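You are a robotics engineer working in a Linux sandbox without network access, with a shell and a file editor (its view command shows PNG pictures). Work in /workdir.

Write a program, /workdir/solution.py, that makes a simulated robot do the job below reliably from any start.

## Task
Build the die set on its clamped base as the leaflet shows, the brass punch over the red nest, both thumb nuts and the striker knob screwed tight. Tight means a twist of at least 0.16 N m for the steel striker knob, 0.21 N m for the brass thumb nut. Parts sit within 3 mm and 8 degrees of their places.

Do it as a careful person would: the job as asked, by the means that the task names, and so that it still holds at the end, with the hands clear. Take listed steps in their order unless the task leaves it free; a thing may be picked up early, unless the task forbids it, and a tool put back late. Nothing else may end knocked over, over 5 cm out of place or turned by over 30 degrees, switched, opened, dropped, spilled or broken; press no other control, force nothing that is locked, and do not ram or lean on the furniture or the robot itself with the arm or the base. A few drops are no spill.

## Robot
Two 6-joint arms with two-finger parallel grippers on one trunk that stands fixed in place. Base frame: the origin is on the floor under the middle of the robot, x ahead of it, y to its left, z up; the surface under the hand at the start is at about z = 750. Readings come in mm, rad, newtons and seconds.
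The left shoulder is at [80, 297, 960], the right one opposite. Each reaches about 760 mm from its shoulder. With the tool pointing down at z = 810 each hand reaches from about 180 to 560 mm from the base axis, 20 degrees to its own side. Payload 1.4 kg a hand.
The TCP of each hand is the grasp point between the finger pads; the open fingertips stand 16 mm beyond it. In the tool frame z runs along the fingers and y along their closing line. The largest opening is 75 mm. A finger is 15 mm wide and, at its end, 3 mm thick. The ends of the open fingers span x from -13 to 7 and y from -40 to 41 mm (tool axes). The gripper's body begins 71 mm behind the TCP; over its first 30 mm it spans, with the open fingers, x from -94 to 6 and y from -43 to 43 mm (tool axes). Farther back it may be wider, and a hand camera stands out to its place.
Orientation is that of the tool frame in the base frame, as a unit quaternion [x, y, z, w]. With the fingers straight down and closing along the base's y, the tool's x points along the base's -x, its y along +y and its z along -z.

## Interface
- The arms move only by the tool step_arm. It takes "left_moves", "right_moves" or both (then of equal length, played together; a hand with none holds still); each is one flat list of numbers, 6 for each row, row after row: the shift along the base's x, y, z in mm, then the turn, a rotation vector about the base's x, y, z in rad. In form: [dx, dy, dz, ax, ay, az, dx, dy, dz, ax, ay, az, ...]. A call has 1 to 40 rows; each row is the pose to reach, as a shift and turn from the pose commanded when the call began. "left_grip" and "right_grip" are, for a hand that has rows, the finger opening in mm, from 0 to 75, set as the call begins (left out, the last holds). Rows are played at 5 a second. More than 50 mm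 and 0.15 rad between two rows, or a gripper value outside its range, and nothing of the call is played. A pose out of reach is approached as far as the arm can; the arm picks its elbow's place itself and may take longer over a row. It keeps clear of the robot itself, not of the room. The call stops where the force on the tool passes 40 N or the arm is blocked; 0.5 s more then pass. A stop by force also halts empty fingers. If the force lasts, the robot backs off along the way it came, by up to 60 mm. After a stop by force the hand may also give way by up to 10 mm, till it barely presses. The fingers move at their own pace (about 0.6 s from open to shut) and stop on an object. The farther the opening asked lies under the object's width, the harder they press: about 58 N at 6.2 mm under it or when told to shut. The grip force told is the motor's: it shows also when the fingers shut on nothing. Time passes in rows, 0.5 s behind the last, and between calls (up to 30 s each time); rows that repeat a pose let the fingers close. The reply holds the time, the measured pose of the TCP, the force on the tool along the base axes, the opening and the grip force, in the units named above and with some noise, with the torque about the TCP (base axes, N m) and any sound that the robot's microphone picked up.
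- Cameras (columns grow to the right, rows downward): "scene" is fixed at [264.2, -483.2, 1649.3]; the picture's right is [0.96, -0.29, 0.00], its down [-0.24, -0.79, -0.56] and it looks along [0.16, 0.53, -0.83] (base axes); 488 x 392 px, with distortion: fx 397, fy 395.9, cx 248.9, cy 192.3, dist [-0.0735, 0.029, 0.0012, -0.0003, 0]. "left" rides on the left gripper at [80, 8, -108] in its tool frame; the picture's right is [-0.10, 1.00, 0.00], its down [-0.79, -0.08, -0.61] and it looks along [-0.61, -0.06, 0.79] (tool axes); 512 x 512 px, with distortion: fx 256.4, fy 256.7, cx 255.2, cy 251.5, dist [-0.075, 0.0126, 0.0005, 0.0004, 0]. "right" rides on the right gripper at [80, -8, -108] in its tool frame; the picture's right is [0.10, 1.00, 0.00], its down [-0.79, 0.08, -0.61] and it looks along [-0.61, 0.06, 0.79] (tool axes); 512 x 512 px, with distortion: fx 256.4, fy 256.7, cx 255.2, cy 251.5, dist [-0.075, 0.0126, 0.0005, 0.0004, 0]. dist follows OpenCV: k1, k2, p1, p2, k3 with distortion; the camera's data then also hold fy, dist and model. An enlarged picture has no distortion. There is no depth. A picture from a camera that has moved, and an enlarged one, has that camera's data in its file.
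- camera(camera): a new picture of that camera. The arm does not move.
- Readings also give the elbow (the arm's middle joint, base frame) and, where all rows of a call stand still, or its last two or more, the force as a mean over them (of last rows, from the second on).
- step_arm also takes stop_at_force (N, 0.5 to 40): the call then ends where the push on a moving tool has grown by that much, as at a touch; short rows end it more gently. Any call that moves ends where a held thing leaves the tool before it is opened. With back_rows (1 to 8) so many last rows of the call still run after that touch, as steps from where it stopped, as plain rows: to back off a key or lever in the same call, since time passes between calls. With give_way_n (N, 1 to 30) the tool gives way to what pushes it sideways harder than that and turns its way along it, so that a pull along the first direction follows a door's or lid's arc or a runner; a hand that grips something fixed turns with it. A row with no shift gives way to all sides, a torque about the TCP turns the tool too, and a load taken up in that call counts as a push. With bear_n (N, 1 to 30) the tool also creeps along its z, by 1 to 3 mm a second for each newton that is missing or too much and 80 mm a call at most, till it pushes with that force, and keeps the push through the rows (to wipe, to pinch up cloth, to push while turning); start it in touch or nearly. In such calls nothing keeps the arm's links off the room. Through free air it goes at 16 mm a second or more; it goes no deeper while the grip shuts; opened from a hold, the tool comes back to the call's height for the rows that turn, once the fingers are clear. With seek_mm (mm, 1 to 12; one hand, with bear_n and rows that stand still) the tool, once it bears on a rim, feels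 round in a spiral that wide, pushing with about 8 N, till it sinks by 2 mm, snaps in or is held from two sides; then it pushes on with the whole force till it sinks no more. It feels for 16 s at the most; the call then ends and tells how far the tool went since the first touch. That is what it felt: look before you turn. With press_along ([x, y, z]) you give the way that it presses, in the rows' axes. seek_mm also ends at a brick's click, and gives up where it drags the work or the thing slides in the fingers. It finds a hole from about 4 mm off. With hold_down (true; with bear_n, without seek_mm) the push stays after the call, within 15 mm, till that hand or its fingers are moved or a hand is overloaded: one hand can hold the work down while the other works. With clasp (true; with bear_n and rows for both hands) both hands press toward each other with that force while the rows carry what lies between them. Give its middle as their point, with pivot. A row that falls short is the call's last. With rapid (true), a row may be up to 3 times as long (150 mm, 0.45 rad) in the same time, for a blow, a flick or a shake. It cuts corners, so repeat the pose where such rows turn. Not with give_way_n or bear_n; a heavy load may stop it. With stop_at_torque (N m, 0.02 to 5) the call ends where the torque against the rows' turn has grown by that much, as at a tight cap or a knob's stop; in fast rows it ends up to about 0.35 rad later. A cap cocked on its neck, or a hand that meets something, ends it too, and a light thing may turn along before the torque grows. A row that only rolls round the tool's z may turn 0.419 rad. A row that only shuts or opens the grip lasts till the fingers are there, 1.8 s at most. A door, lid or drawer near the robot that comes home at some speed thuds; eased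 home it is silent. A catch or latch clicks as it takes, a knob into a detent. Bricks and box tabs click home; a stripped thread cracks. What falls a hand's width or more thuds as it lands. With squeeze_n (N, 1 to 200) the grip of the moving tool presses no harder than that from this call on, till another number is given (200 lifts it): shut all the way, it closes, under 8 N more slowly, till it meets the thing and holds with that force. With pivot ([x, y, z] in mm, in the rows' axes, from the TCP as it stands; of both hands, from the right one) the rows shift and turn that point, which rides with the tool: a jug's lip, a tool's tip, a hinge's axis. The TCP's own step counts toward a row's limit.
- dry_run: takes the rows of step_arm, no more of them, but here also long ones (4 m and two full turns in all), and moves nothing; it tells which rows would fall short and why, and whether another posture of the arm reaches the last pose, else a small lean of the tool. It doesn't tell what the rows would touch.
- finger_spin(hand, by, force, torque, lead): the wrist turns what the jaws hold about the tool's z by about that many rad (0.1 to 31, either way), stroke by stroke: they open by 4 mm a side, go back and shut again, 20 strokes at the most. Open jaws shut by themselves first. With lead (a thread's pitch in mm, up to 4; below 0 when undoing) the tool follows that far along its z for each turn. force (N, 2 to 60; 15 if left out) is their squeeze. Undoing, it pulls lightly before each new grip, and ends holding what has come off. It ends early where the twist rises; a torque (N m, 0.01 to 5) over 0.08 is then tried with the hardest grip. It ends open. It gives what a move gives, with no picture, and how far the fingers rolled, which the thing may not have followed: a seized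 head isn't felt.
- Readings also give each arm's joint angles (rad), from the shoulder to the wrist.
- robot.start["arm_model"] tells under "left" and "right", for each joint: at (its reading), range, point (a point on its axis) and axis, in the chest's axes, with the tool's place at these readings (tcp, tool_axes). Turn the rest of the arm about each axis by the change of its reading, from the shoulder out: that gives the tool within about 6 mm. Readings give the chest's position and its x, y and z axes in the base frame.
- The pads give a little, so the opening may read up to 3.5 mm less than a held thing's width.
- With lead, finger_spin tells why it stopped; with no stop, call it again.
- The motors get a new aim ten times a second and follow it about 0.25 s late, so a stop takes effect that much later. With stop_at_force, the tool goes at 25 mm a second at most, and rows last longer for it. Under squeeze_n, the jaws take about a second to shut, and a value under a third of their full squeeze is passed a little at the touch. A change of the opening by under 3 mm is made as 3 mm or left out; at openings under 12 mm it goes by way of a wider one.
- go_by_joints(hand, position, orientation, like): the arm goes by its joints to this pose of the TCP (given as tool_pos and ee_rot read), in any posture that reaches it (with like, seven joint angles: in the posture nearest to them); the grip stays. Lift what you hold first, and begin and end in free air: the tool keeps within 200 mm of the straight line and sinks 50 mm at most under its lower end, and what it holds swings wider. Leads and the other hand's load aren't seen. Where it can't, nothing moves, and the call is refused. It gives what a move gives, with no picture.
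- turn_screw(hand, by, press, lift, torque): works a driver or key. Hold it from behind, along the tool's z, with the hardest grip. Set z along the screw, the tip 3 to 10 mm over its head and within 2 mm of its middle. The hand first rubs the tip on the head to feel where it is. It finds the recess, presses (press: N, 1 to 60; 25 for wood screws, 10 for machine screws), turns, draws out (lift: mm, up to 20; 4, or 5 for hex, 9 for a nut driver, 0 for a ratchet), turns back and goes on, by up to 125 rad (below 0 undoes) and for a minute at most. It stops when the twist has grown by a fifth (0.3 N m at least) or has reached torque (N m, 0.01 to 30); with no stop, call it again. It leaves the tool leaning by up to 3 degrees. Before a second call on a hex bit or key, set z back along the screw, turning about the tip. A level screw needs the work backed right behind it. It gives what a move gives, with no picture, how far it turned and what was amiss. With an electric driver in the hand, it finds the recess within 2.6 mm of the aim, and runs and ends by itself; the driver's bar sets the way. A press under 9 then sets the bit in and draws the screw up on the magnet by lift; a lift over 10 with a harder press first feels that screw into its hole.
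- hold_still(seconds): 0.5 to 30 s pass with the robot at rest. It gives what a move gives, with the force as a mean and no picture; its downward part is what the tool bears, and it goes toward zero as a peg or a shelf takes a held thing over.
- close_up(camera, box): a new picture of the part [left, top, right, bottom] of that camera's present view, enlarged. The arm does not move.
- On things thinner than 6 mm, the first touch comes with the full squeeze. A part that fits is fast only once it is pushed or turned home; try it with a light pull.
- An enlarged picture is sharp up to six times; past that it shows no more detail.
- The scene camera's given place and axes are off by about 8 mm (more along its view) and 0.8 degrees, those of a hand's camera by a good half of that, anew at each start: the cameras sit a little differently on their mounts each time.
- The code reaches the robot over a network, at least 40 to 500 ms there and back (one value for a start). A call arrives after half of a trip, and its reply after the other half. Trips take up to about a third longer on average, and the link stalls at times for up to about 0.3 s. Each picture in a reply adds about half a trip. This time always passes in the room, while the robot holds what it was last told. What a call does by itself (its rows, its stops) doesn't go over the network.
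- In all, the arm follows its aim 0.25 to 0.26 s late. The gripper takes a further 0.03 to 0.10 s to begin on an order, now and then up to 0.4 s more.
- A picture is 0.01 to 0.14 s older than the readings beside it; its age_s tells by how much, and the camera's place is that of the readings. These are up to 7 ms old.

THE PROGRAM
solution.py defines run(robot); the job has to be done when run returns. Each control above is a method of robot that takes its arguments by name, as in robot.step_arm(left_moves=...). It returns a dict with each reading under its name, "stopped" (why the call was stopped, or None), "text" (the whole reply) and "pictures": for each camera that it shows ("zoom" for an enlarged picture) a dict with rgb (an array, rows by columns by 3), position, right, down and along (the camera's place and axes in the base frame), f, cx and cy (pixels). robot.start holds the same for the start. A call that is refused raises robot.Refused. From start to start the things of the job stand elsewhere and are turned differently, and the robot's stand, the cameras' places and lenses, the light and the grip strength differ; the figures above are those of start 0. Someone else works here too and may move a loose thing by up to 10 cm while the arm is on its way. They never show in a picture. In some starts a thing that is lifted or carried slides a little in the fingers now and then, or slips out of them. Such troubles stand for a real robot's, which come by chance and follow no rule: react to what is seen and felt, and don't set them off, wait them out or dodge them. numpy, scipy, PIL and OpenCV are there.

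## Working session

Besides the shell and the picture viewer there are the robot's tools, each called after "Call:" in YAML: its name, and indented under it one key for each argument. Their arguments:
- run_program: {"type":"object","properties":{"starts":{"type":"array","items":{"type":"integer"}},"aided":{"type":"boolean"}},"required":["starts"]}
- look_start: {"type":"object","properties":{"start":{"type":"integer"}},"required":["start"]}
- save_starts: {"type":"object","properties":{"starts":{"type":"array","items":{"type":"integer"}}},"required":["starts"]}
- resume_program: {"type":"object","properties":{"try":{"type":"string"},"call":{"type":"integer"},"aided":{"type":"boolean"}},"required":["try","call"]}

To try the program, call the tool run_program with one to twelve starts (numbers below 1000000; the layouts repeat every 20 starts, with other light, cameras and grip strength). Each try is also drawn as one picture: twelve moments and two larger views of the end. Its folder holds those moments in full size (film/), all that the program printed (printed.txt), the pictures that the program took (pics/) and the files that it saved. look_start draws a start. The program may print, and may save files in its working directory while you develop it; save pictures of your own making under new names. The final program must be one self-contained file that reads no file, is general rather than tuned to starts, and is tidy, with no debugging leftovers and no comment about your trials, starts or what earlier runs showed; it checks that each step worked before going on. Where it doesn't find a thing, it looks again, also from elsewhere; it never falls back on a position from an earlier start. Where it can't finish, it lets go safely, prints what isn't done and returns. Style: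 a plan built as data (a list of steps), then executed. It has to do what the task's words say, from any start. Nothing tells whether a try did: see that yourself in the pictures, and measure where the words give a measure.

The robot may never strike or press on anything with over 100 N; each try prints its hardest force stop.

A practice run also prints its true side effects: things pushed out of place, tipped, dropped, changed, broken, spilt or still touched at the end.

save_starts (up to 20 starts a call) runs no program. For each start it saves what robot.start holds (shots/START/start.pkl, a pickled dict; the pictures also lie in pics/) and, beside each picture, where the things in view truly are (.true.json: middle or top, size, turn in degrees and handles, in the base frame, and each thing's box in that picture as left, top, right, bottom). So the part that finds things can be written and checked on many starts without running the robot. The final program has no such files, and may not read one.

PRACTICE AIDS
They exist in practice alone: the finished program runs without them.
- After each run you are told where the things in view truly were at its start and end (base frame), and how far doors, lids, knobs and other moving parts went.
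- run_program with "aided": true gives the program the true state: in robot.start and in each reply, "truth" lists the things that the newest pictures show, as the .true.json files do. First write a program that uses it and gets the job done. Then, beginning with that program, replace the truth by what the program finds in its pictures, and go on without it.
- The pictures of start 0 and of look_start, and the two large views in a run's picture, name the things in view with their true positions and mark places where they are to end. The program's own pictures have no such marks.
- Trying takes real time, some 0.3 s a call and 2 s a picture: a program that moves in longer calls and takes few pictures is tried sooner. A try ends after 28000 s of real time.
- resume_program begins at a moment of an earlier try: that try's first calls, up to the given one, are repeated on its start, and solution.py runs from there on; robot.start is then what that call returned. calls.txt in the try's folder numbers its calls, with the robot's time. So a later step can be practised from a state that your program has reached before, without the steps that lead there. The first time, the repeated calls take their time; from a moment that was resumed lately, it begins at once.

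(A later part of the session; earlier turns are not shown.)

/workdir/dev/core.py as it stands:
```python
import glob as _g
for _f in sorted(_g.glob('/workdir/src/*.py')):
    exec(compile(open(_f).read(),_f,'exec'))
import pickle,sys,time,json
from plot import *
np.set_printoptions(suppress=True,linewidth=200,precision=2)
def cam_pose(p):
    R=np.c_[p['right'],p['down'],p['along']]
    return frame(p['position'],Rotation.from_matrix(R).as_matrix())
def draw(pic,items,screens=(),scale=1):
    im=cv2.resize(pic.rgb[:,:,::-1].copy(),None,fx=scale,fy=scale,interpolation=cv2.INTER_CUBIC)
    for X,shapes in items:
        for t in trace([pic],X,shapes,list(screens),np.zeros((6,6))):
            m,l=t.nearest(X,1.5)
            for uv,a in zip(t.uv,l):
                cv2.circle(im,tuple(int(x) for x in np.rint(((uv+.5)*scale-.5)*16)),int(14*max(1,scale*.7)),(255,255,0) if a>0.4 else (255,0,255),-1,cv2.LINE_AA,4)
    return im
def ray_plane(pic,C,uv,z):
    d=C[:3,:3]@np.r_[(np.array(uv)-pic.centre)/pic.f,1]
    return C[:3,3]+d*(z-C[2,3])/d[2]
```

```bash
cd /workdir; cat src/c_things.py src/d_arm.py
```

```text
# ---------------------------------------------------------------- the things of the job (mm)

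TABLE = 750.0
BASE_TOP = 18.0
POST_X, POCKET_X, POCKET_DEPTH = 64.0, 23.0, 5.0
SHOULDER, STUD_TIP = BASE_TOP + 98.0, BASE_TOP + 116.0


class Thing:
    """A rigid thing. Its frame lies in the middle of its foot, z up; `pose` is None until it is found."""

    def __init__(self, name, shapes, width=0.0, hold=0.0, squeeze=25.0, is_round=False):
        self.name, self.shapes, self.is_round = name, shapes, is_round
        self.width, self.hold, self.squeeze = width, hold, squeeze  # where and how hard the fingers take it
        solids = [solid for shape in shapes for solid in shape.solids]
        self.corners = np.vstack([solid.corners for solid in solids])
        self.skin = np.vstack([solid.skin(6.0) for solid in solids])
        self.height = self.corners[:, 2].max()
        self.pose = None


def post(x):
    return [Lathe([(5, BASE_TOP), (5, SHOULDER - 0.8), (4.2, SHOULDER)], x=x, step=3.0),
            Lathe([(4, SHOULDER), (4, STUD_TIP - 1), (3, STUD_TIP)], creases=(2,), x=x, step=1.2)]


def make_base():
    shapes = [Block((-87.8, 87.8), (-45.8, 37.7), (0, BASE_TOP), foot=False)]
    for s in (-1, 1):
        shapes += post(s * POST_X)
        shapes += [Ring(s * POCKET_X, -32, BASE_TOP, 7), Ring(s * POCKET_X, 0, BASE_TOP, 17.3),
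                   Block(sorted((s * 81.4, s * 111.7)), (-15.6, 7.6), (BASE_TOP, BASE_TOP + 4.8), foot=False),
                   Obstacle(box_corners(sorted((s * 88, s * 111.5)), (-15.5, 7.5), (0, BASE_TOP)))]
    return Thing("base", shapes)


def make_board():
    return Thing("peg board", [Block((-88, 88), (-95, 95), (0, 8), foot=False)])


def make_block():
    return Thing("punch block", [Block((-80, 80), (-22, 22), (0, 34))])


def make_rest():
    rails = [Block(sorted((s * 38, s * 50)), (-75, 75), (4.8, 16), foot=False) for s in (-1, 1)]
    return Thing("plate rest", [Block((-70, 70), (-75, 75), (0, 4.8), foot=False)] + rails)


def make_nest(name):
    shapes = [Lathe([(15.8, 0), (15.8, 24)], creases=(1,)), Ring(0, 0, 24, 12.2)]
    return Thing(name, shapes, width=32, hold=11.0, is_round=True)


def make_spring(name):
    shapes = [Lathe([(10.7, 0), (10.7, 60)], creases=(1,)), Ring(0, 0, 60, 5.4)]
    return Thing(name, shapes, width=22, hold=42.0, is_round=True)


def make_bush(name):
    profile = [(12, 0), (12, 7.8), (8.8, 7.8), (8.8, 28.8), (7.6, 30)]
    shapes = [Lathe(profile, creases=(1, 4), step=1.5), Ring(0, 0, 30, 5.1)]
    return Thing(name, shapes, width=18, hold=13.0, is_round=True)


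def make_nut(name):
    shapes = [Lathe([(8, 0), (8, 4.5), (14.8, 4.5), (14.8, 15)], creases=(3,), step=1.5), Ring(0, 0, 15, 4.2)]
    return Thing(name, shapes, width=30, hold=3.0, is_round=True)


def make_punch(name):
    shapes = [Lathe([(6, 0), (6, 28), (9.1, 28), (9.1, 37), (8.1, 38)], creases=(4,), step=1.5)]
    return Thing(name, shapes, width=18, hold=29.5, is_round=True)


def make_knob(name):
    profile = [(4, 0), (4, 8), (13.9, 8), (13.9, 22.4), (12, 25.4), (6, 26.7), (1, 27)]
    return Thing(name, [Lathe(profile, creases=(3,), step=1.5)], width=28, hold=10.5, is_round=True)


def make_plate(name, width, thickness, holes):
    shapes = [Block((-82, 82), (-width / 2, width / 2), (0, thickness), step=3.0)]
    shapes += [Ring(x, 0, thickness, r) for x, r in holes]
    return Thing(name, shapes, width=width, hold=-2.0, squeeze=55.0)


# ---------------------------------------------------------------- the hand (tool frame)

FINGER_TIP, FINGER_BACK = 16.0, 6.5
PAD = np.array([-1.5, 0.0, 10.0])


def nominal_mount(side):
    s = 1 if side == "left" else -1
    axes = [[-0.0979 * s, -0.7869, -0.6093], [0.9952, -0.0774 * s, -0.06 * s], [0.0, -0.6123, 0.7907]]
    return frame((80, 7.85 * s, -107.8), turn(turn_of(np.array(axes))))


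@functools.lru_cache(maxsize=None)
def hand_shapes(opening):
    """The fingers from their tips up, then the gripper's body."""
    sections = [(FINGER_TIP, -6, 3), (-9, -28, 8), (-37, -52, 22), (-50, -92, 34), (-60, -92, 34)]
    shapes = []
    for pair, s in itertools.product(zip(sections, sections[1:]), (-1, 1)):
        shapes.append(Obstacle([corner for z, x, thickness in pair for corner in
                                box_corners((x, FINGER_BACK), (s * opening / 2, s * (opening / 2 + thickness)), [z])]))
    return shapes + [Obstacle(box_corners((-92, FINGER_BACK), (-47, 47), (-84, -58))),
                     Obstacle(box_corners((-90, -14), (-30, 30), (-260, -84)))]


CAMERA_SHAPES = [Obstacle(box_corners((64, 96), (-20, 20), (-124, -92))),
                 Obstacle(box_corners((-14, 64), (-12, 12), (-114, -102)))]


def finger_outline(opening):
    """The fingers' edges as the hand's own camera sees them."""
    edges = [((2.68, 3.98, 12), (2.74, 7.69, -9)), ((2.95, 10.49, -16), (2.88, 19.76, -38)), ((4.3, 0.7, 16), (4.3, 2, 16))]
    if opening >= 40:
        edges += [((-15.24, -0.06, 12), (-52.2, 2.09, -30)), ((-4, 0, 18.2), (3, 0, 18.2))]
    edges = np.array(edges) + (3.3, opening / 2, -4.3)
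    return [Lines(np.vstack([edges, edges * (1, -1, 1)]), step=1.6)]
# ---------------------------------------------------------------- the arms

JOINTS = [0, 1, 3, 4, 5, 6]
BAND = np.array([1.3, 4.0, 0.8, 11.0, 10.0, 8.0]) * 1e-3  # how far friction keeps a joint off its aim
READING_NOISE, JOINT_NOISE = np.array([0.1, 0.1, 0.1, 6e-4, 6e-4, 6e-4]), 1e-3


class Chain:
    """An arm's kinematics, for many postures at once."""

    def __init__(self, model, chest):
        self.at, self.limits, points, axes = (np.array(model[k], float)[JOINTS] for k in ("at", "range", "point", "axis"))
        self.points, self.axes = apply(chest, points), axes @ chest[:3, :3].T / norm(axes, axis=1)[:, None]
        self.tool = chest @ frame(model["tcp"], turn(turn_of(np.array(model["tool_axes"]).T)))
        self.limits[2, 0] = 0.3

    def forward(self, q):
        """Tool poses, and their Jacobians about the tool point."""
        q = np.atleast_2d(q)
        T, places, axes = np.tile(np.eye(4), (len(q), 1, 1)), [], []
        for point, axis, angle in zip(self.points, self.axes, (q - self.at).T):
            places.append(T[:, :3, :3] @ point + T[:, :3, 3])
            axes.append(T[:, :3, :3] @ axis)
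            step = np.tile(np.eye(4), (len(q), 1, 1))
            step[:, :3, :3] = turn(np.outer(angle, axis))
            step[:, :3, 3] = point - step[:, :3, :3] @ point
            T = T @ step
        T = T @ self.tool
        places, axes = np.array(places), np.array(axes)
        return T, np.concatenate([np.cross(axes, T[:, :3, 3] - places), axes], axis=2).transpose(1, 2, 0)

    def pose(self, q):
        return self.forward(q)[0][0]

    def inverse(self, goals):
        """Elbow-up postures for tool poses; NaN where a pose is out of reach."""
        goals = np.reshape(goals, (-1, 4, 4))
        out = goals[:, :2, 3] - 170 * goals[:, :2, 2] - 44 * goals[:, :2, 0] - self.points[0, :2]
        now = self.points[3, :2] - self.points[0, :2]
        q = np.tile([0.0, 0.6, 1.4, 0.8, np.pi / 2, 0.0], (len(goals), 1))
        q[:, 0] = self.at[0] + self.axes[0, 2] * (np.arctan2(out[:, 1], out[:, 0]) - np.arctan2(now[1], now[0]))
        weights, busy = np.array([1, 1, 1, 200, 200, 200.0]), np.arange(len(goals))
        for _ in range(30):
            T, J = self.forward(q[busy])
            G, J = goals[busy], J * weights[:, None]
            miss = np.c_[G[:, :3, 3] - T[:, :3, 3], turn_of(G[:, :3, :3] @ T[:, :3, :3].transpose(0, 2, 1))] * weights
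            Jt = J.transpose(0, 2, 1)
            step = np.linalg.solve(Jt @ J + 20 * np.eye(6), Jt @ miss[:, :, None])[:, :, 0]
            q[busy] += step / np.maximum(1, np.abs(step).max(1, keepdims=True) / 0.4)
            q[:, 2] = np.maximum(q[:, 2], 0.2)
            busy = busy[norm(miss, axis=1) > 0.02]
            if len(busy) == 0:
                break
        q[busy] = np.nan
        return q

    def room(self, q):
        """How far each posture is from the nearest joint limit."""
        return np.nan_to_num(np.minimum(q - self.limits[:, 0], self.limits[:, 1] - q).min(-1), nan=-1.0)


class Trouble(Exception):
    """A step didn't go as it should."""


def eased(n):
    return (1 - np.cos(np.linspace(0, np.pi, n + 1)[1:])) / 2


class Arm:
    """One arm. `q` is what the motors read; the joints truly stand at `q + offsets`."""

    def __init__(self, robot, side):
        self.robot, self.side = robot, side
        chest = frame(robot.start["chest position"], turn(turn_of(np.array(robot.start["chest axes"]).T)))
        self.chain = Chain(robot.start["arm_model"][side], chest)
        self.mount = nominal_mount(side)
        self.offsets, self.sag, self.way = np.zeros(6), np.zeros(6), np.zeros(6)
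        self.read(robot.start)
        self.aim = self.q.copy()
        self.held = self.grip = None  # the part in the hand, and its pose in the tool frame

    def read(self, reply):
        self.stopped = reply.get("stopped")
        self.width = reply[self.side + "_width"]
        self.force, self.moment = np.array(reply[self.side + "_ft_force"]), np.array(reply[self.side + "_moment"])
        q = np.array(reply[self.side + "_joint angles"], float)[JOINTS]
        R = Rotation.from_quat(reply[self.side + "_ee_rot"]).as_matrix()
        (T,), (J,) = self.chain.forward(q)
        miss = np.r_[reply[self.side + "_tool_pos"] - T[:3, 3], turn_of(R @ T[:3, :3].T)] / READING_NOISE
        J = J / READING_NOISE[:, None]
        self.q = q + np.linalg.solve(J.T @ J + np.eye(6) / JOINT_NOISE ** 2, J.T @ miss)

    def tool(self):
        return self.chain.pose(self.q + self.offsets)

    def camera(self):
        return self.tool() @ self.mount

    def postures(self, poses):
        return self.chain.inverse(poses) - self.offsets

    def room(self, poses):
        return self.chain.room(self.postures(poses))

    def play(self, aims, opening=None, **options):
        """Send joint aims as rows; False if the robot stopped the call."""
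        for first in range(0, len(aims), 40):
            part = np.array(aims[first:first + 40])
            start, poses = self.chain.pose(self.aim), self.chain.forward(part)[0]
            rows = np.c_[poses[:, :3, 3] - start[:3, 3], turn_of(poses[:, :3, :3] @ start[:3, :3].T)]
            call = {self.side + "_moves": rows.ravel().tolist(), **options}
            if opening is not None:
                call[self.side + "_grip"] = float(np.clip(opening, 0, 75))
            self.read(self.robot.step_arm(**call))
            self.aim = part[-1]
            if self.stopped:
                self.aim, self.way = self.q + self.sag, np.zeros(6)
                return False
        return True

    def follow(self, path, free=True, **options):
        """Run through postures, each aim led by the joints' friction. In free air, learn how the arm sags."""
        if self.chain.room(path).min() < 0:
            raise Trouble("a pose is out of reach")
        aims, mark = [], self.q
        for q in path:
            moves = np.abs(q - mark) > 0.15 * BAND
            self.way, mark = np.where(moves, np.sign(q - mark), self.way), np.where(moves, q, mark)
            aims.append(q + self.way * BAND + self.sag)
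        done = self.play(aims + aims[-1:], **options)
        if done and free:
            self.sag += 0.5 * np.clip(path[-1] - self.q, -0.02, 0.02)
        return done

    def travel(self, q, pace=1.0, **options):
        """Go to a posture by the joints."""
        poses = self.chain.forward(np.linspace(self.q, q, 21))[0]
        longest = max(max(d / 42, angle / 7) for d, angle in map(gap, poses, poses[1:]))
        rows = max(2, int(np.ceil(20 * longest * np.pi / 2 / pace)))
        return self.follow(self.q + np.outer(eased(rows), q - self.q), **options)

    def slide(self, goal, speed=60.0, **options):
        """Take the tool straight to a pose, at a mean speed in mm/s."""
        start = self.tool()
        distance, angle = gap(start, goal)
        rows = max(2, int(np.ceil(max(5 * distance / speed, angle / 4.5))))
        return self.follow(self.postures([between(start, goal, s) for s in eased(rows)]), **options)

    def trim(self, goal, point, within=0.3):
        """Bring a point of the tool frame over its place at `goal` with the wrist, which doesn't stick and slip."""
        for _ in range(3):
            (T,), (J,) = self.chain.forward(self.q + self.offsets)
            miss = (apply(goal, point) - apply(T, point))[:2]
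            if norm(miss) < within:
                return
            rates = (J[:3] + np.cross(J[3:].T, T[:3, :3] @ point).T)[:2, 3:5]
            step = np.r_[0, 0, 0, np.linalg.solve(rates.T @ rates + 900 * np.eye(2), rates.T @ miss), 0]
            way = np.where(np.abs(step) > 5e-4, np.sign(step), self.way)
            aim, self.way = self.aim + step + (way - self.way) * BAND, way
            self.play([aim, aim])

    def set_fingers(self, opening, **options):
        return self.play([self.aim], opening, **options)

    def picture(self, points, margin=12.0):
        """An enlarged picture that holds these points of the camera's frame."""
        points = points[points[:, 2] > 25]
        flat_on = points[:, :2] / points[:, 2:]
        uv = np.clip(256 + 256 * flat_on * (1 - 0.06 * np.minimum((flat_on ** 2).sum(1, keepdims=True), 2)), 0, 511)
        half = int(np.clip(np.ptp(uv, axis=0).max() / 2 + margin, 42, 255))
        u, v = np.clip((uv.min(0) + uv.max(0)) / 2, half, 511 - half).astype(int).tolist()
        reply = self.robot.close_up(camera=self.side, box=[u - half, v - half, u + half, v + half])
        return Picture(reply["pictures"]["zoom"])
```

```bash
cd /workdir; cat src/e_scene.py src/g_skills.py; cat dev/e2.py dev/e3.py
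```

```text
# ---------------------------------------------------------------- what is where

OFFSET_DOUBT = np.radians([0.8, 1.0, 1.2, 2.5, 2.5, 2.5])
MODEL_SHIFT, MODEL_TURN = 0.7, 0.2  # what the joint offsets leave unexplained, mm and degrees


class Scene:
    """The things' poses and the arms' joint offsets, estimated together by a Kalman filter."""

    def __init__(self, arms, things):
        self.arms, self.things = arms, things
        self.slots = {item: slice(6 * i, 6 * i + 6) for i, item in enumerate(arms + things)}
        self.spread = np.zeros((6 * len(self.slots),) * 2)
        for arm in arms:
            self.spread[self.slots[arm], self.slots[arm]] = np.diag(OFFSET_DOUBT ** 2)

    def put(self, thing, pose, shift, angle, on=None):
        """Believe a thing to be at a pose, within a doubt along its own axes; `on` is what carries it."""
        slot = self.slots[thing]
        self.spread[slot], self.spread[:, slot], thing.pose = 0, 0, pose
        if on is not None:
            link = carry(inv(pose) @ on.pose)
            self.spread[slot] = link @ self.spread[self.slots[on]]
            self.spread[:, slot] = self.spread[:, self.slots[on]] @ link.T
        doubt = modes(np.eye(4), shift, angle)
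        self.spread[slot, slot] += doubt @ doubt.T

    def standing(self, but=()):
        return [t for t in self.things if t.pose is not None and t not in but]

    def screens(self, arm, thing):
        """All that can hide a thing from an arm's camera."""
        view, tool = inv(arm.camera()), inv(arm.mount)
        screens = [(tool, hand_shapes(round(arm.width)), 0.6)]
        if arm.held is not None and arm.held is not thing:
            screens.append((tool @ arm.grip, arm.held.shapes, 0.6))
        return screens + [(view @ t.pose, t.shapes, -0.6) for t in self.standing(but=[thing])]

    def expect(self, arm, thing):
        """A thing's pose in the camera's frame, how that depends on the state, and the doubt about it."""
        (T,), (J,) = arm.chain.forward(arm.q + arm.offsets)
        view = inv(T @ arm.mount)
        X = view @ thing.pose
        H = np.zeros((6, len(self.spread)))
        H[:, self.slots[thing]] = carry(X)
        H[:, self.slots[arm]] = -carry(view @ frame(T[:3, 3])) @ J
        loose = modes(inv(arm.mount), MODEL_SHIFT, MODEL_TURN)
        return X, H, H @ self.spread @ H.T + loose @ loose.T

    def sight(self, arm, thing, pictures, least=0.35):
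        """Fit a thing to pictures and learn from it; its pose as this arm sees it now, or None."""
        X, H, S = self.expect(arm, thing)
        found = fit(pictures, X, thing.shapes, np.linalg.cholesky(S), self.screens(arm, thing))
        if found.share < least or found.count < 12:
            return None
        gain = self.spread @ H.T @ np.linalg.inv(S)
        change = gain @ twist_of(found.pose @ inv(X))
        self.spread -= gain @ (S - found.doubt @ found.doubt.T) @ gain.T
        for each in self.arms:
            each.offsets = each.offsets + change[self.slots[each]]
        for each in self.standing():
            each.pose = each.pose @ moved(np.eye(4), change[self.slots[each]])
        return arm.camera() @ found.pose

    def picture(self, arm, *things):
        view = inv(arm.camera())
        return arm.picture(np.vstack([apply(inv(arm.mount) @ arm.grip if t is arm.held else view @ t.pose, t.corners)
                                      for t in things]))

    def clearance(self, poses, opening, but=()):
        """For each tool pose, how far the hand stays from all that stands about, up to 12 mm."""
        points = np.vstack([apply(t.pose, t.skin) for t in self.standing(but)])
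        solids = [shape.solids[0] for shape in hand_shapes(round(opening)) + CAMERA_SHAPES]
        corners, out = np.vstack([solid.corners for solid in solids[2:]]), []
        for T in poses:
            P = apply(inv(T), points[norm(points - T[:3, 3], axis=1) < 200])
            P = P[P[:, 2] < FINGER_TIP + 12]
            least = min(12.0, apply(T, corners)[:, 2].min() - TABLE)
            for i, solid in enumerate(solids):
                near = P[(np.abs(P - solid.middle) < np.ptp(solid.corners, axis=0) / 2 + 12).all(1)]
                if len(near):
                    least = min(least, solid.distance(near).min() + (6.0 if i < 2 else 0.0))
            out.append(least)
        return np.array(out)
# ---------------------------------------------------------------- moving about, picking and placing

SAFE = TABLE + STUD_TIP + 14  # the hand travels above this height
HOVER = TABLE + 80  # and above this one it is clear of all loose things


def grip_pose(part, heading, tilt, bank=0.0):
    """The tool's pose in a part's frame: the fingers' lowest corner comes down to the part's `hold`."""
    R, t = tool_axes(heading, tilt, bank), np.radians(tilt)
    rise = (FINGER_TIP - PAD[2]) * np.cos(t) + (FINGER_BACK - PAD[0]) * np.sin(t)
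    return frame(UP * (part.hold + rise) - R @ PAD, R)


def viewpoint(arm, target, heading, tilt, distance):
    """A tool pose from which the camera has `target` in the part of its view that the fingers leave free."""
    R = tool_axes(heading, tilt)
    return frame(target - R @ apply(arm.mount, unit([0, -0.42, 1]) * distance), R)


def lowest(arm, poses):
    points = [shape.solids[0].corners for shape in hand_shapes(75) + CAMERA_SHAPES]
    if arm.held is not None:
        points.append(apply(arm.grip, arm.held.corners))
    return min(apply(T, np.vstack(points))[:, 2].min() for T in poses)


def raised(arm, pose, height):
    """The pose lifted till the hand is above a height, and drawn toward the shoulder if reach calls for it."""
    pose = shifted(pose, UP * max(0.0, height - lowest(arm, [pose])))
    back = unit((arm.chain.points[0] - pose[:3, 3]) * (1, 1, 0))
    options = np.array([shifted(pose, back * d) for d in range(0, 160, 8)])
    return options[np.argmax(arm.room(options) > 0.06)]


def go_over(arm, goal, opening=None):
    """Rise, travel over everything, and come down to a pose."""
    for extra in (0, 15, 30, 60):
        start, end = raised(arm, arm.tool(), SAFE + extra), raised(arm, goal, SAFE + extra)
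        if lowest(arm, arm.chain.forward(np.linspace(*arm.chain.inverse([start, end]), 12))[0]) > SAFE - 4:
            break
    if gap(start, arm.tool())[0] > 3:
        arm.slide(start, 120)
    arm.travel(arm.postures(end)[0], 0.7 if arm.held else 1.0, opening=opening)
    if gap(end, goal)[0] > 1:
        arm.slide(goal, 90)


def find_fingers(arm):
    """Measure how the camera sits on the hand."""
    shapes = finger_outline(arm.width)
    picture = arm.picture(apply(inv(arm.mount), shapes[0].points), margin=25)
    found = fit([picture], inv(arm.mount), shapes, modes(inv(arm.mount), 4.0, 0.15))
    if found.share > 0.6:
        arm.mount = inv(found.pose)


def ease(arm, scene, poses, lift, opening, but):
    """How well each tool pose suits: reachable, also when lifted, and clear of things."""
    poses = np.array(poses)
    room = np.minimum(arm.room(poses), arm.room([shifted(T, UP * lift) for T in poses]))
    score, within = np.full(len(poses), -np.inf), room > 0.07
    clear = scene.clearance(poses[within], opening, but)
    score[within] = np.minimum(clear, 7) + 3 * np.minimum(clear - 1, 0) + 14 * np.minimum(room[within], 0.3)
    return score


def see_held(arm, scene, pictures, shift=1.0, angle=2.0):
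    """Measure how the part lies in the fingers."""
    part, tool = arm.held, inv(arm.mount)
    X = tool @ arm.grip
    doubt = modes(tool @ frame(PAD), (shift, 0.25, shift), (0.3, angle, 0.3))
    found = fit(pictures, X, part.shapes, doubt, scene.screens(arm, part))
    if found.share > 0.35:
        arm.grip = arm.mount @ found.pose
    return found.share > 0.35
import dbg
from dbg import log
from core import *
from t15 import build
NAMES={'red nest':'red nest','blue nest':'blue nest','yellow die spring':'spring','bronze bush':'bush','brass thumb nut':'nut','brass punch':'brass punch','black punch':'black punch','steel striker knob':'knob','silver punch plate':'silver','green backing plate':'green','plate rest':'rest','wooden peg board':'board','punch block':'block'}
def from_truth(S,T,truth):
    used=set()
    for t in truth:
        n=NAMES.get(t['name'])
        if n is None: continue
        if n not in T: n=n+' 1' if n+' 1' not in used else n+' 2'
        used.add(n)
        S.put(T[n],flat(t['centre'][0],t['centre'][1],t['foot_top_z'][0],t['yaw']),(1,1,.7),(.2,.2,0 if T[n].is_round else 1))
def look(S,arm,*things):
    p=S.picture(arm,*things); return [S.sight(arm,t,[p]) for t in things]
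def survey(S,arm,base):
    s=1 if arm.side=='left' else -1
    for h,t,d in ((-35,15,270),(-85,35,260),(15,35,260)):
        go_over(arm,viewpoint(arm,apply(base.pose,(0,0,50)),h*s,t,d)); look(S,arm,base)
        log('offsets',np.degrees(arm.offsets),'base',base.pose[:3,3],yaw_of(base.pose))
def choose(S,arm,part,target,lift,tilts=range(15,56,5)):
    best=[]; hs=np.arange(-130,131,10)
    for tilt in tilts:
        a=ease(arm,S,[frame(part.pose[:3,3])@grip_pose(part,h,tilt) for h in hs],45,part.width+14,[part])-0.01*np.abs(hs)
        b=ease(arm,S,[frame(target[:3,3])@grip_pose(part,h,tilt) for h in hs],lift,part.width+6,[part])-0.01*np.abs(hs+30)
        best.append((a.max()+b.max()-0.04*abs(tilt-22),tilt,hs[a.argmax()],hs[b.argmax()],a.max(),b.max()))
    r=max(best); log('choose',part.name,np.array(r)); return r[1:4]
def pick(S,arm,part,tilt,h,fixture):
    G=grip_pose(part,0,tilt)
    def goal(seen,up): return seen@flat(0,0,up,h-yaw_of(seen))@G
    go_over(arm,raised(arm,goal(part.pose,0),HOVER),opening=part.width+14)
    look(S,arm,fixture); seen,=look(S,arm,part)
    arm.slide(goal(seen,part.height-part.hold+4)); seen,=look(S,arm,part)
    arm.slide(goal(seen,0),25); arm.trim(goal(seen,0),PAD,0.5)
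    s2,=look(S,arm,part); seen=seen if s2 is None else s2
    log('at part',(inv(goal(seen,0))@arm.tool())[:3,3],'F',arm.force)
    arm.set_fingers(0,squeeze_n=part.squeeze); log('closed',arm.width,'F',arm.force)
    arm.grip=inv(arm.tool())@seen@flat(0,0,0,h-yaw_of(seen)); arm.grip[1,3]=0; arm.held=part; part.pose=None
    see_held(arm,S,[S.picture(arm,part)],1.5,2)
    log('grip',(arm.grip@G)[:3,3],np.degrees(turn_of((arm.grip@G)[:3,:3])))
    arm.slide(shifted(arm.tool(),UP*32),25,free=False); log('lifted',arm.width,'F',arm.force)
    see_held(arm,S,[S.picture(arm,part)],1.5,3)
    log('grip',(arm.grip@G)[:3,3],np.degrees(turn_of((arm.grip@G)[:3,:3])))
def place(S,arm,onto,seat,entry,h,release=True):
    part=arm.held; ref=[onto.pose]
    def goal(up): return ref[0]@flat(seat[0],seat[1],seat[2]+up,h-yaw_of(ref[0]))@inv(arm.grip)
    def rel():
        X=inv(ref[0])@arm.tool()@arm.grip; return X[:3,3]-seat,np.degrees(X[:2,2])
    def both():
        pics=[S.picture(arm,onto),arm.picture(np.vstack([apply(inv(arm.mount)@arm.grip,part.corners),apply(inv(arm.camera())@ref[0],[np.array(seat)+UP*max(0,min(entry,rel()[0][2])-12)])]))]
        see_held(arm,S,pics); s=S.sight(arm,onto,pics,0.25)
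        if s is not None: ref[0]=s
        log('rel',*rel(),'F',arm.force,'w',arm.width)
    go_over(arm,goal(entry+14)); both()
    arm.slide(goal(entry+3),25); both()
    arm.trim(goal(entry+3),arm.grip[:3,3]); log('trimmed',*rel())
    for up in [u for u in (entry-2,entry-5,entry-10,entry-20,20,6) if 3<u<entry and (u<=entry-20 or u in(entry-2,entry-5,entry-10))]+[2,0,-1.5,-3]:
        arm.slide(goal(up),25,free=False); log('down',up,*rel(),'F',arm.force)
        if rel()[0][2]>up+2.2 or arm.force[2]>14: break
    both()
    if not release: return
    arm.set_fingers(part.width+6); log('opened',arm.width,arm.force)
    S.put(part,onto.pose@frame(seat),(.5,.5,2),(1,1,0),onto); arm.held=None
    arm.slide(shifted(arm.tool(),UP*25),30,free=False)
    look(S,arm,onto); look(S,arm,part); X=inv(onto.pose)@part.pose; log('placed',part.name,X[:3,3]-seat,np.degrees(X[:2,2]))
def run(robot):
    robot=dbg.Spy(robot)
    try:
        L,R=arms=[Arm(robot,'left'),Arm(robot,'right')]; T=build(); S=Scene(arms,list(T.values()))
        from_truth(S,T,robot.start['truth']); base=T['base']
        S.put(base,flat(481,12,750,-90),(4,4,.3),(.1,.1,1.5))
        find_fingers(L)
        go_over(R,frame((300,-350,1000),tool_axes(0,20)))
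        survey(S,L,base)
        for n,x,z,e in [('red nest',-23,13,5),('blue nest',23,13,5),('spring 1',-64,18,116),('spring 2',64,18,116),('bush 1',-64,78,56),('bush 2',64,78,56)]:
            tilt,h0,h1=choose(S,L,T[n],base.pose@frame((x,0,z)),e+16)
            pick(S,L,T[n],tilt,h0,T['board']); place(S,L,base,np.array([x,0,z]),e,h1)
    finally: dbg.save()
from e2 import *
def plate(S,arm,part,base,z,entry):
    opts=[]
    for tilt in range(10,41,5):
        for h in (0,180):
            G=grip_pose(part,h,tilt)
            a=ease(arm,S,[part.pose@G],40,part.width+16,[part])[0]
            for flip in (0,180):
                b=ease(arm,S,[base.pose@flat(0,0,z,flip)@G],entry+16,part.width+8,[part])[0]
                opts.append((a+b-.04*tilt,tilt,h,flip,a,b))
    r=max(opts); log('choose',np.array(r)); _,tilt,h,flip,_,_=r; G=grip_pose(part,h,tilt)
    go_over(arm,raised(arm,part.pose@G,HOVER),opening=part.width+16)
    seen,=look(S,arm,part)
    arm.slide(shifted(seen@G,UP*18)); seen,=look(S,arm,part)
    arm.slide(seen@G,25); seen,=look(S,arm,part); log('at part',(inv(seen@G)@arm.tool())[:3,3],'F',arm.force)
    arm.set_fingers(0,squeeze_n=part.squeeze); log('closed',arm.width,'F',arm.force)
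    arm.grip=inv(arm.tool())@seen; arm.grip[1,3]=0; arm.held=part; part.pose=None
    arm.slide(shifted(arm.tool(),UP*32),25,free=False); log('lifted',arm.width,'F',arm.force)
    arm.set_fingers(None); log('still',arm.force,arm.moment,(arm.aim-arm.q)*1e3)
    see_held(arm,S,[S.picture(arm,part)],1.5,3)
    log('grip',(arm.grip@G)[:3,3],np.degrees(turn_of((arm.grip@G)[:3,:3])))
    ref=[base.pose]; seat=np.array([0,0,z])
    def goal(up,y=0): return ref[0]@flat(0,y,z+up,flip)@inv(arm.grip)
    def rel():
        X=inv(ref[0])@arm.tool()@arm.grip@flat(0,0,0,flip); return X[:3,3]-seat,np.degrees(turn_of(X[:3,:3]))
    def both():
        pics=[S.picture(arm,base,part)]
        see_held(arm,S,pics); s=S.sight(arm,base,pics,0.25)
        if s is not None: ref[0]=s
        log('rel',*rel(),'F',arm.force,'w',arm.width)
    go_over(arm,goal(entry+14,-45)); both()
    arm.slide(goal(entry+6,-45),25); both()
    arm.slide(goal(entry+6),40); both()
    ups=[entry+2,entry-2,entry-5,entry-10]+([28,24,20,17,14,8] if part.name=='silver' else [18,14,8])+[3,0,-2,-4,-6]
    for up in ups:
        arm.slide(goal(up),25,free=up>entry); log('down',up,*rel(),'F',arm.force)
        if rel()[0][2]>up+3.2 or arm.force[2]>14: break
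    both()
    arm.set_fingers(part.width+10); log('opened',arm.width,arm.force)
    S.put(part,base.pose@flat(0,0,z,flip),(.5,.5,3),(1,1,.5),base); arm.held=None
    arm.slide(shifted(arm.tool(),UP*35),30,free=False)
    look(S,arm,base); look(S,arm,part); X=inv(base.pose)@part.pose; log('placed',part.name,X[:3,3]-seat,np.degrees(X[:2,2]))
def park(arm):
    go_over(arm,frame((300,350 if arm.side=='left' else -350,1000),tool_axes(0,20)))
def run(robot):
    robot=dbg.Spy(robot)
    try:
        s0=pickle.load(open('/workdir/shots/0/start.pkl','rb')); robot.start={**s0,**robot.start}
        L,R=arms=[Arm(robot,'left'),Arm(robot,'right')]; T=build(); S=Scene(arms,list(T.values())); base=T['base']
        tr=[t for f in ('scene','left','right') for t in json.load(open(f'/workdir/shots/0/pics/000_{f}.true.json'))['things']]
        from_truth(S,T,list({(t['name'],tuple(t['centre'])):t for t in tr}.values()))
        S.put(T['block'],flat(614.5,47,750,-85),(1,1,.3),(.1,.1,1))
        S.put(base,flat(484,10,750,-90),(2,2,.3),(.1,.1,1))
        for n,x,z in [('red nest',-23,10),('blue nest',23,10),('spring 1',-64,18),('spring 2',64,18),('bush 1',-64,78),('bush 2',64,78)]: S.put(T[n],base.pose@frame((x,0,z)),.5,.3,base)
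        L.set_fingers(75); L.set_fingers(75); find_fingers(L); find_fingers(R)
        survey(S,L,base); park(L); survey(S,R,base)
        plate(S,R,T['silver'],base,86,48); dbg.keep(S,'silver')
        for n,x,A,B in (('brass punch',-23,R,L),('black punch',23,L,R)):
            if A is L: park(R)
            sv=T['silver']; p=inv(sv.pose)@base.pose@frame((x,0,0)); seat=np.array([23*np.sign(p[0,3]),0,-16])
            tilt,h0,h1=choose(S,A,T[n],sv.pose@frame(seat),44)
            pick(S,A,T[n],tilt,h0,T['block']); place(S,A,sv,seat,28,h1); dbg.keep(S,n)
        park(L)
        plate(S,R,T['green'],base,108,26); dbg.keep(S,'green'); park(R)
        n='nut 1'; seat=np.array([-64,0,118]); tilt,h0,h1=choose(S,L,T[n],base.pose@frame(seat),32)
        pick(S,L,T[n],tilt,h0,T['board']); dbg.keep(S,'nutheld'); place(S,L,base,seat,16,h1,False); dbg.keep(S,'nuton')
    finally: dbg.save()
```

```bash
cd /workdir; cat dev/core.py dev/dbg.py dev/mock.py dev/lg.sh dev/show.py dev/off.py dev/bundle.py dev/t15.py; ls runs/010_start0 runs/010_start0/fits | head -80
```

```text
import glob as _g
for _f in sorted(_g.glob('/workdir/src/*.py')):
    exec(compile(open(_f).read(),_f,'exec'))
import pickle,sys,time,json
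from plot import *
np.set_printoptions(suppress=True,linewidth=200,precision=2)
def cam_pose(p):
    R=np.c_[p['right'],p['down'],p['along']]
    return frame(p['position'],Rotation.from_matrix(R).as_matrix())
def draw(pic,items,screens=(),scale=1):
    im=cv2.resize(pic.rgb[:,:,::-1].copy(),None,fx=scale,fy=scale,interpolation=cv2.INTER_CUBIC)
    for X,shapes in items:
        for t in trace([pic],X,shapes,list(screens),np.zeros((6,6))):
            m,l=t.nearest(X,1.5)
            for uv,a in zip(t.uv,l):
                cv2.circle(im,tuple(int(x) for x in np.rint(((uv+.5)*scale-.5)*16)),int(14*max(1,scale*.7)),(255,255,0) if a>0.4 else (255,0,255),-1,cv2.LINE_AA,4)
    return im
def ray_plane(pic,C,uv,z):
    d=C[:3,:3]@np.r_[(np.array(uv)-pic.centre)/pic.f,1]
    return C[:3,3]+d*(z-C[2,3])/d[2]
"""development hooks: log every fit, keep the pictures"""
import core,pickle,os,cv2,numpy as np,sys,inspect
from core import *
LOGF=None; FITS=[]; ROBOT=[None]; NOW=[0]; TRUTH={}; REP=[]
def log(*a):
    global LOGF
    if LOGF is None: LOGF=open('log.txt','w')
    print('%4d %6.1f'%(len(REP),NOW[0]),*[np.round(x,2).tolist() if isinstance(x,np.ndarray) else round(x,2) if isinstance(x,float) else x for x in a],file=LOGF,flush=True)
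class Spy:
    def __init__(s,r): s._r=r; s.start=r.start; s.Refused=r.Refused; s._note(r.start)
    def _note(s,rep):
        NOW[0]=rep.get('t',NOW[0])
        if rep.get('truth'): TRUTH['now']=rep['truth']
    def __getattr__(s,n):
        f=getattr(s._r,n)
        def g(**k):
            rep=f(**k); s._note(rep)
            REP.append((n,k,{a:b for a,b in rep.items() if a!='pictures'}))
            extra=[l for l in rep['text'].split('\n') if not l.startswith(('t:','left','right','chest'))]
            if n!='close_up' and (rep.get('stopped') or extra): log('   !!',n,rep.get('stopped'),extra)
            return rep
        return g
_fit=core.fit
def fit_spy(pictures,X,shapes,doubt,screens=()):
    f=_fit(pictures,X,shapes,doubt,screens)
    L=sys._getframe(1).f_locals; th=L.get('thing') or L.get('part'); name=th.name if th else 'fingers'
    d=inv(X)@f.pose; k=len(FITS)
    log('   fit#%d'%k,name,'share',float(f.share),'n',int(f.count),'moved',d[:3,3],np.degrees(turn_of(d[:3,:3])).round(1),'f',[int(p.f) for p in pictures])
    os.makedirs('fits',exist_ok=True)
    arm=L.get('arm')
    FITS.append(dict(name=name,X0=X,X=f.pose,doubt0=doubt,doubt=f.doubt,share=f.share,call=len(REP),side=arm.side,q=arm.q.copy(),offsets=arm.offsets.copy(),mount=arm.mount.copy(),width=arm.width,held=arm.held.name if arm.held else None,grip=arm.grip,pics=[p.key for p in pictures],by=sys._getframe(1).f_code.co_name))
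    for i,p in enumerate(pictures): cv2.imwrite('fits/%03d_%d.jpg'%(k,i),draw(p,[(f.pose,shapes)],screens))
    pickle.dump(list(screens),open('fits/%03d.scr'%k,'wb')) if 0 else None
    return f
core.fit=fit_spy
_P=core.Picture.__init__; NP=[0]
def pinit(s,data):
    _P(s,data); os.makedirs('raw',exist_ok=True); k=NP[0]; NP[0]+=1
    cv2.imwrite('raw/%03d.png'%k,data['rgb'][:,:,::-1]); s.key=(k,s.f,*s.centre)
core.Picture.__init__=pinit
def save():
    pickle.dump(FITS,open('fits.pkl','wb')); pickle.dump(REP,open('rep.pkl','wb'))
def keep(S,tag,extra=None):
    st=dict(arms={a.side:dict({k:getattr(a,k) for k in ('offsets','sag','way','aim','mount','grip','q','width','force','moment')},held=a.held.name if a.held else None,chain=a.chain.__dict__) for a in S.arms},
            poses={t.name:t.pose for t in S.things},spread=S.spread,calls=BASECALL[0]+len(REP),extra=extra)
    pickle.dump(st,open('state_%s.pkl'%tag.replace(' ','_'),'wb')); log('STATE',tag,'call',st['calls'])
BASECALL=[0]
def restore(S,fn):
    st=pickle.load(open(fn,'rb')); T={t.name:t for t in S.things}
    for a in S.arms:
        d=dict(st['arms'][a.side]); h=d.pop('held'); a.chain.__dict__.update(d.pop('chain')); a.__dict__.update(d); a.held=T.get(h)
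    for n,p in st['poses'].items(): T[n].pose=p
    S.spread=st['spread']; BASECALL[0]=st['calls']; return st['extra']
"""smoke test: ideal arms, blind fits"""
import sys,os,importlib,json,glob
os.makedirs('/workdir/tmp/mock',exist_ok=True); os.chdir('/workdir/tmp/mock'); sys.path.insert(0,'/workdir/dev')
import core
from core import *
core.fit=lambda pictures,X,shapes,doubt,screens=(): Fit(X,doubt@np.eye(6)*.5,.7,99)
class Mock:
    class Refused(Exception): pass
    def __init__(s,n):
        s.start=pickle.load(open(f'/workdir/shots/{n}/start.pkl','rb')); tr={}
        for f in glob.glob(f'/workdir/shots/{n}/pics/*.true.json'):
            for t in json.load(open(f))['things']: tr[t['name'],tuple(t['centre'])]=t
        s.start['truth']=list(tr.values()); s.r={k:v for k,v in s.start.items() if k!='pictures'}; s.r['text']=''
        s.a={h:Arm(s,h) for h in ('left','right')}; s.T={h:a.tool() for h,a in s.a.items()}; s.pics=0; s.calls=0
    def step_arm(s,**k):
        s.calls+=1
        for h in s.a:
            if h+'_moves' not in k: continue
            rows=np.array(k[h+'_moves']).reshape(-1,6); assert len(rows)<=40 and np.isfinite(rows).all(); T0=prev=s.T[h]
            for r in rows:
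                T=frame(T0[:3,3]+r[:3],turn(r[3:])@T0[:3,:3]); d,a=gap(T,prev); m=3 if k.get('rapid') else 1; assert d<=50*m and a<=8.59*m,(d,a); prev=T
            s.T[h]=T; q=s.a[h].chain.inverse(T)[0]; s.r['t']+=len(rows)*.2+.7
            s.r.update({h+'_tool_pos':T[:3,3].tolist(),h+'_ee_rot':Rotation.from_matrix(T[:3,:3]).as_quat().tolist(),h+'_joint angles':np.insert(q,2,0).tolist()})
            if h+'_grip' in k: s.r[h+'_width']=k[h+'_grip'] if k[h+'_grip']>0 else s.r[h+'_width']-14
        return dict(s.r)
    def hold_still(s,seconds): s.r['t']+=seconds; return dict(s.r)
    def close_up(s,camera,box):
        assert min(box)>=0 and max(box)<=512; z=512/(box[2]-box[0]); s.pics+=1
        return dict(text='',pictures={'zoom':dict(rgb=np.zeros((512,512,3),np.uint8),f=256*z,cx=(256-box[0])*z,cy=(256-box[1])*z)})
if __name__=='__main__':
    m=importlib.import_module(sys.argv[1])
    for n in sys.argv[2:]:
        r=Mock(int(n)); t=time.time(); m.run(r); print(n,'sim s',int(r.r['t']),'calls',r.calls,'pics',r.pics,'cpu',int(time.time()-t))
#!/bin/bash
# lg.sh run [grep args]
d=$(ls -d /workdir/runs/$1* | tail -1); shift
awk '{$2="";print}' $d/log.txt | sed 's/, /,/g; s/  */ /g' | { if [ $# -gt 0 ]; then grep "$@"; else cat; fi; } | cut -c1-220
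from plot import *
import sys,glob
run=sorted(glob.glob('/workdir/runs/%s*'%sys.argv[1]))[-1]
size=int(sys.argv[2]); fs=[]
for k in sys.argv[3:]:
    fs+=[f'{run}/raw/{int(k[1:]):03d}.png'] if k[0]=='r' else sorted(glob.glob(f'{run}/fits/{int(k.split("_")[0]):03d}_{k.split("_")[1] if "_" in k else "*"}.jpg'))
montage([cv2.imread(f)[::-1,::-1].copy() for f in fs],'/workdir/tmp/m.png',min(len(fs),1600//size),size)
from core import *
from t15 import build
import glob
def load(run):
    d=sorted(glob.glob('/workdir/runs/%s*'%run))[-1]; F=pickle.load(open(d+'/fits.pkl','rb'))
    for i,f in enumerate(F): f['dir']=d; f['i']=i
    return F
def pics(f): return [Picture(dict(rgb=cv2.imread('%s/raw/%03d.png'%(f['dir'],k))[:,:,::-1],f=ff,cx=cx,cy=cy)) for k,ff,cx,cy in f['pics']]
def hand_screen(f): return [(inv(f['mount']),hand_shapes(round(f['width'])),0.8)]
from core import *
def all_traces(pics,X,shapes,screens,reach):
    eye=inv(X)[:3,3]; P,al,sh=edges_of(shapes,eye); Q=apply(X,P)
    endwise=np.abs((al*(P-eye)).sum(1))>0.97*norm(P-eye,axis=1)
    free=sh&~hidden(Q,[(X,shapes,-0.25)]+screens)&~endwise
    out=[]
    for p in sorted(pics,key=lambda p:-p.f):
        use=free&p.shows(Q)
        if use.sum()>3:
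            out.append((Traces(p,X,P[use],al[use],np.eye(6)*np.r_[99,99,99,0,0,0],reach),use)); free=free&~use
    return out
def bundle(make,par,free,views,slacks=(10,8,6,4,3,3,2,2,1.5,1.5,1.5),verbose=True):
    """views: list of dict(pics,X,screens)"""
    for slack in slacks:
        shapes=make(par); n=len(free); N=n+6*len(views); H=np.eye(N)*1e-3; g=np.zeros(N); tot=0;cnt=0
        H[:n,:n]+=np.eye(n)*0.3
        alt=[make({**par,k:par[k]+0.01}) for k in free]
        for vi,v in enumerate(views):
            X=v['X']; eye=inv(X)[:3,3]; P0=edges_of(shapes,eye)[0]
            dP=[]
            for a in alt:
                P1=edges_of(a,eye)[0]; dP.append((P1-P0)/0.01 if len(P1)==len(P0) else 0*P0)
            for t,use in all_traces(v['pics'],X,shapes,v.get('screens',[]),int(3*slack+3)):
                miss,l=t.nearest(X,slack); Jp=t.rates(X)
                J=np.zeros((len(miss),N)); J[:,n+6*vi:n+6*vi+6]=Jp
                for k in range(n): J[:,k]=((dP[k][use]@X[:3,:3].T)*Jp[:,:3]).sum(1)
                w=l/t.noise**2; H+=J.T@(J*w[:,None]); g+=J.T@(w*miss); tot+=l.sum();cnt+=len(l)
        d=np.linalg.solve(H,g)
        for k,name in enumerate(free): par[name]+=d[k]
        for vi,v in enumerate(views): v['X']=moved(v['X'],d[n+6*vi:n+6*vi+6])
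    sd=np.sqrt(np.diag(np.linalg.inv(H)))
    if verbose: print('share %.2f'%(tot/cnt),', '.join('%s %.2f(%.2f)'%(k,par[k],s) for k,s in zip(free,sd)))
    return par
def tool_pose(state,h):
    return frame(state[h+'_tool_pos'],Rotation.from_quat(state[h+'_ee_rot']).as_matrix())
def grip_screen(w):
    out=[]
    for s in (1,-1):
        y=lambda d:s*(w/2+d)
        out.append(Obstacle([(-2,y(0),16),(5,y(0),16),(-2,y(2.5),16),(5,y(2.5),16),(7,y(6),-2),(-15,y(6),-2),(13,y(0),-55),(-58,y(0),-55),(13,y(33),-55),(-58,y(33),-55)]))
    out.append(Obstacle(box_corners((-94,12),(-75,75),(-200,-55))))
    return out
def groups(S,tags):
    G={}
    for i,s in enumerate(S):
        if s['tag'] in tags: G.setdefault((s['hand'],s['state']['t']),[]).append(s)
    V=[]
    for (h,t),ss in G.items():
        C=cam_pose(ss[0]['pic']); T=tool_pose(ss[0]['state'],h)
        V.append(dict(pics=[Picture(s['pic']) for s in ss],C=C,T=T,hand=h,q=np.array(ss[0]['state'][h+'_joint angles']),state=ss[0]['state'],
                      screens=[(inv(C)@T,grip_screen(ss[0]['state'][h+'_width']),5)]))
    return V
from core import *
def build():
    T={'base':make_base(),'board':make_board(),'block':make_block(),'rest':make_rest()}
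    for n in ('red nest','blue nest'): T[n]=make_nest(n)
    for i in '12': T['spring '+i]=make_spring('spring '+i); T['bush '+i]=make_bush('bush '+i); T['nut '+i]=make_nut('nut '+i)
    for n in ('brass punch','black punch'): T[n]=make_punch(n)
    T['knob']=make_knob('knob')
    T['silver']=make_plate('silver',40,12,[(-64,9.33),(64,9.33),(-23,6.34),(23,6.34)])
    T['green']=make_plate('green',34,10,[(-64,5.43),(64,5.43),(0,4.29)])
    return T
def grip_of(part,tilt,bank=0):
    R=tool_axes(0,tilt,bank); t=np.radians(tilt)
    return frame(UP*(part.hold+(FINGER_TIP-PAD[2])*np.cos(t)+(FINGER_BACK-PAD[0])*np.sin(t))-R@PAD,R)
if __name__=='__main__':
    s=pickle.load(open('../shots/0/start.pkl','rb'))
    class R: start=s
    arms=[Arm(R,'left'),Arm(R,'right')]; T=build(); S=Scene(arms,list(T.values()))
    B=flat(481,12,750,-90); T['base'].pose=B
    seq=[('red nest',-23,13,25),('blue nest',23,13,25),('spring 1',-64,18,126),('spring 2',64,18,126),('bush 1',-64,78,66),('bush 2',64,78,66),('silver',0,86,58),('brass punch',-23,70,38),('black punch',23,70,38),('green',0,108,36),('nut 1',-64,118,26),('nut 2',64,118,26),('knob',0,110,18)]
    hs=np.arange(-120,121,15)
    for n,x,z,lift in seq:
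        p=T[n]; W=B@frame((x,0,z)); print(n); t0=time.time()
        for arm in (arms if n in('silver','green','brass punch','black punch','nut 2','knob') else arms[:1]):
          for tilt in (10,20,30,40,50):
            H=hs if p.is_round else np.array([-90,90])
            P=np.array([frame(W[:3,3])@flat(0,0,0,h)@grip_of(p,tilt) for h in H])
            room=np.minimum(arm.room(P),arm.room([shifted(a,UP*lift) for a in P])); ok=room>0.08
            c=np.full(len(H),np.nan); c[ok]=S.clearance(P[ok],p.width+8)
            if (c>-3).any(): print('  ',arm.side[0],tilt,' '.join('%d:%.0f'%(h,a) for h,a in zip(H,c) if a>-3))
        p.pose=W
    print(time.time()-t0)
runs/010_start0:
calls.txt
film
film.png
fits
fits.pkl
log.txt
pics
printed.txt
raw
rep.pkl
solution.py
state_silver.pkl

runs/010_start0/fits:
000_0.jpg
001_0.jpg
002_0.jpg
003_0.jpg
004_0.jpg
005_0.jpg
006_0.jpg
007_0.jpg
008_0.jpg
009_0.jpg
010_0.jpg
011_0.jpg
012_0.jpg
013_0.jpg
014_0.jpg
015_0.jpg
016_0.jpg
017_0.jpg
018_0.jpg
019_0.jpg
020_0.jpg
021_0.jpg
022_0.jpg
023_0.jpg
024_0.jpg
025_0.jpg
026_0.jpg
027_0.jpg
028_0.jpg
028_1.jpg
029_0.jpg
029_1.jpg
```

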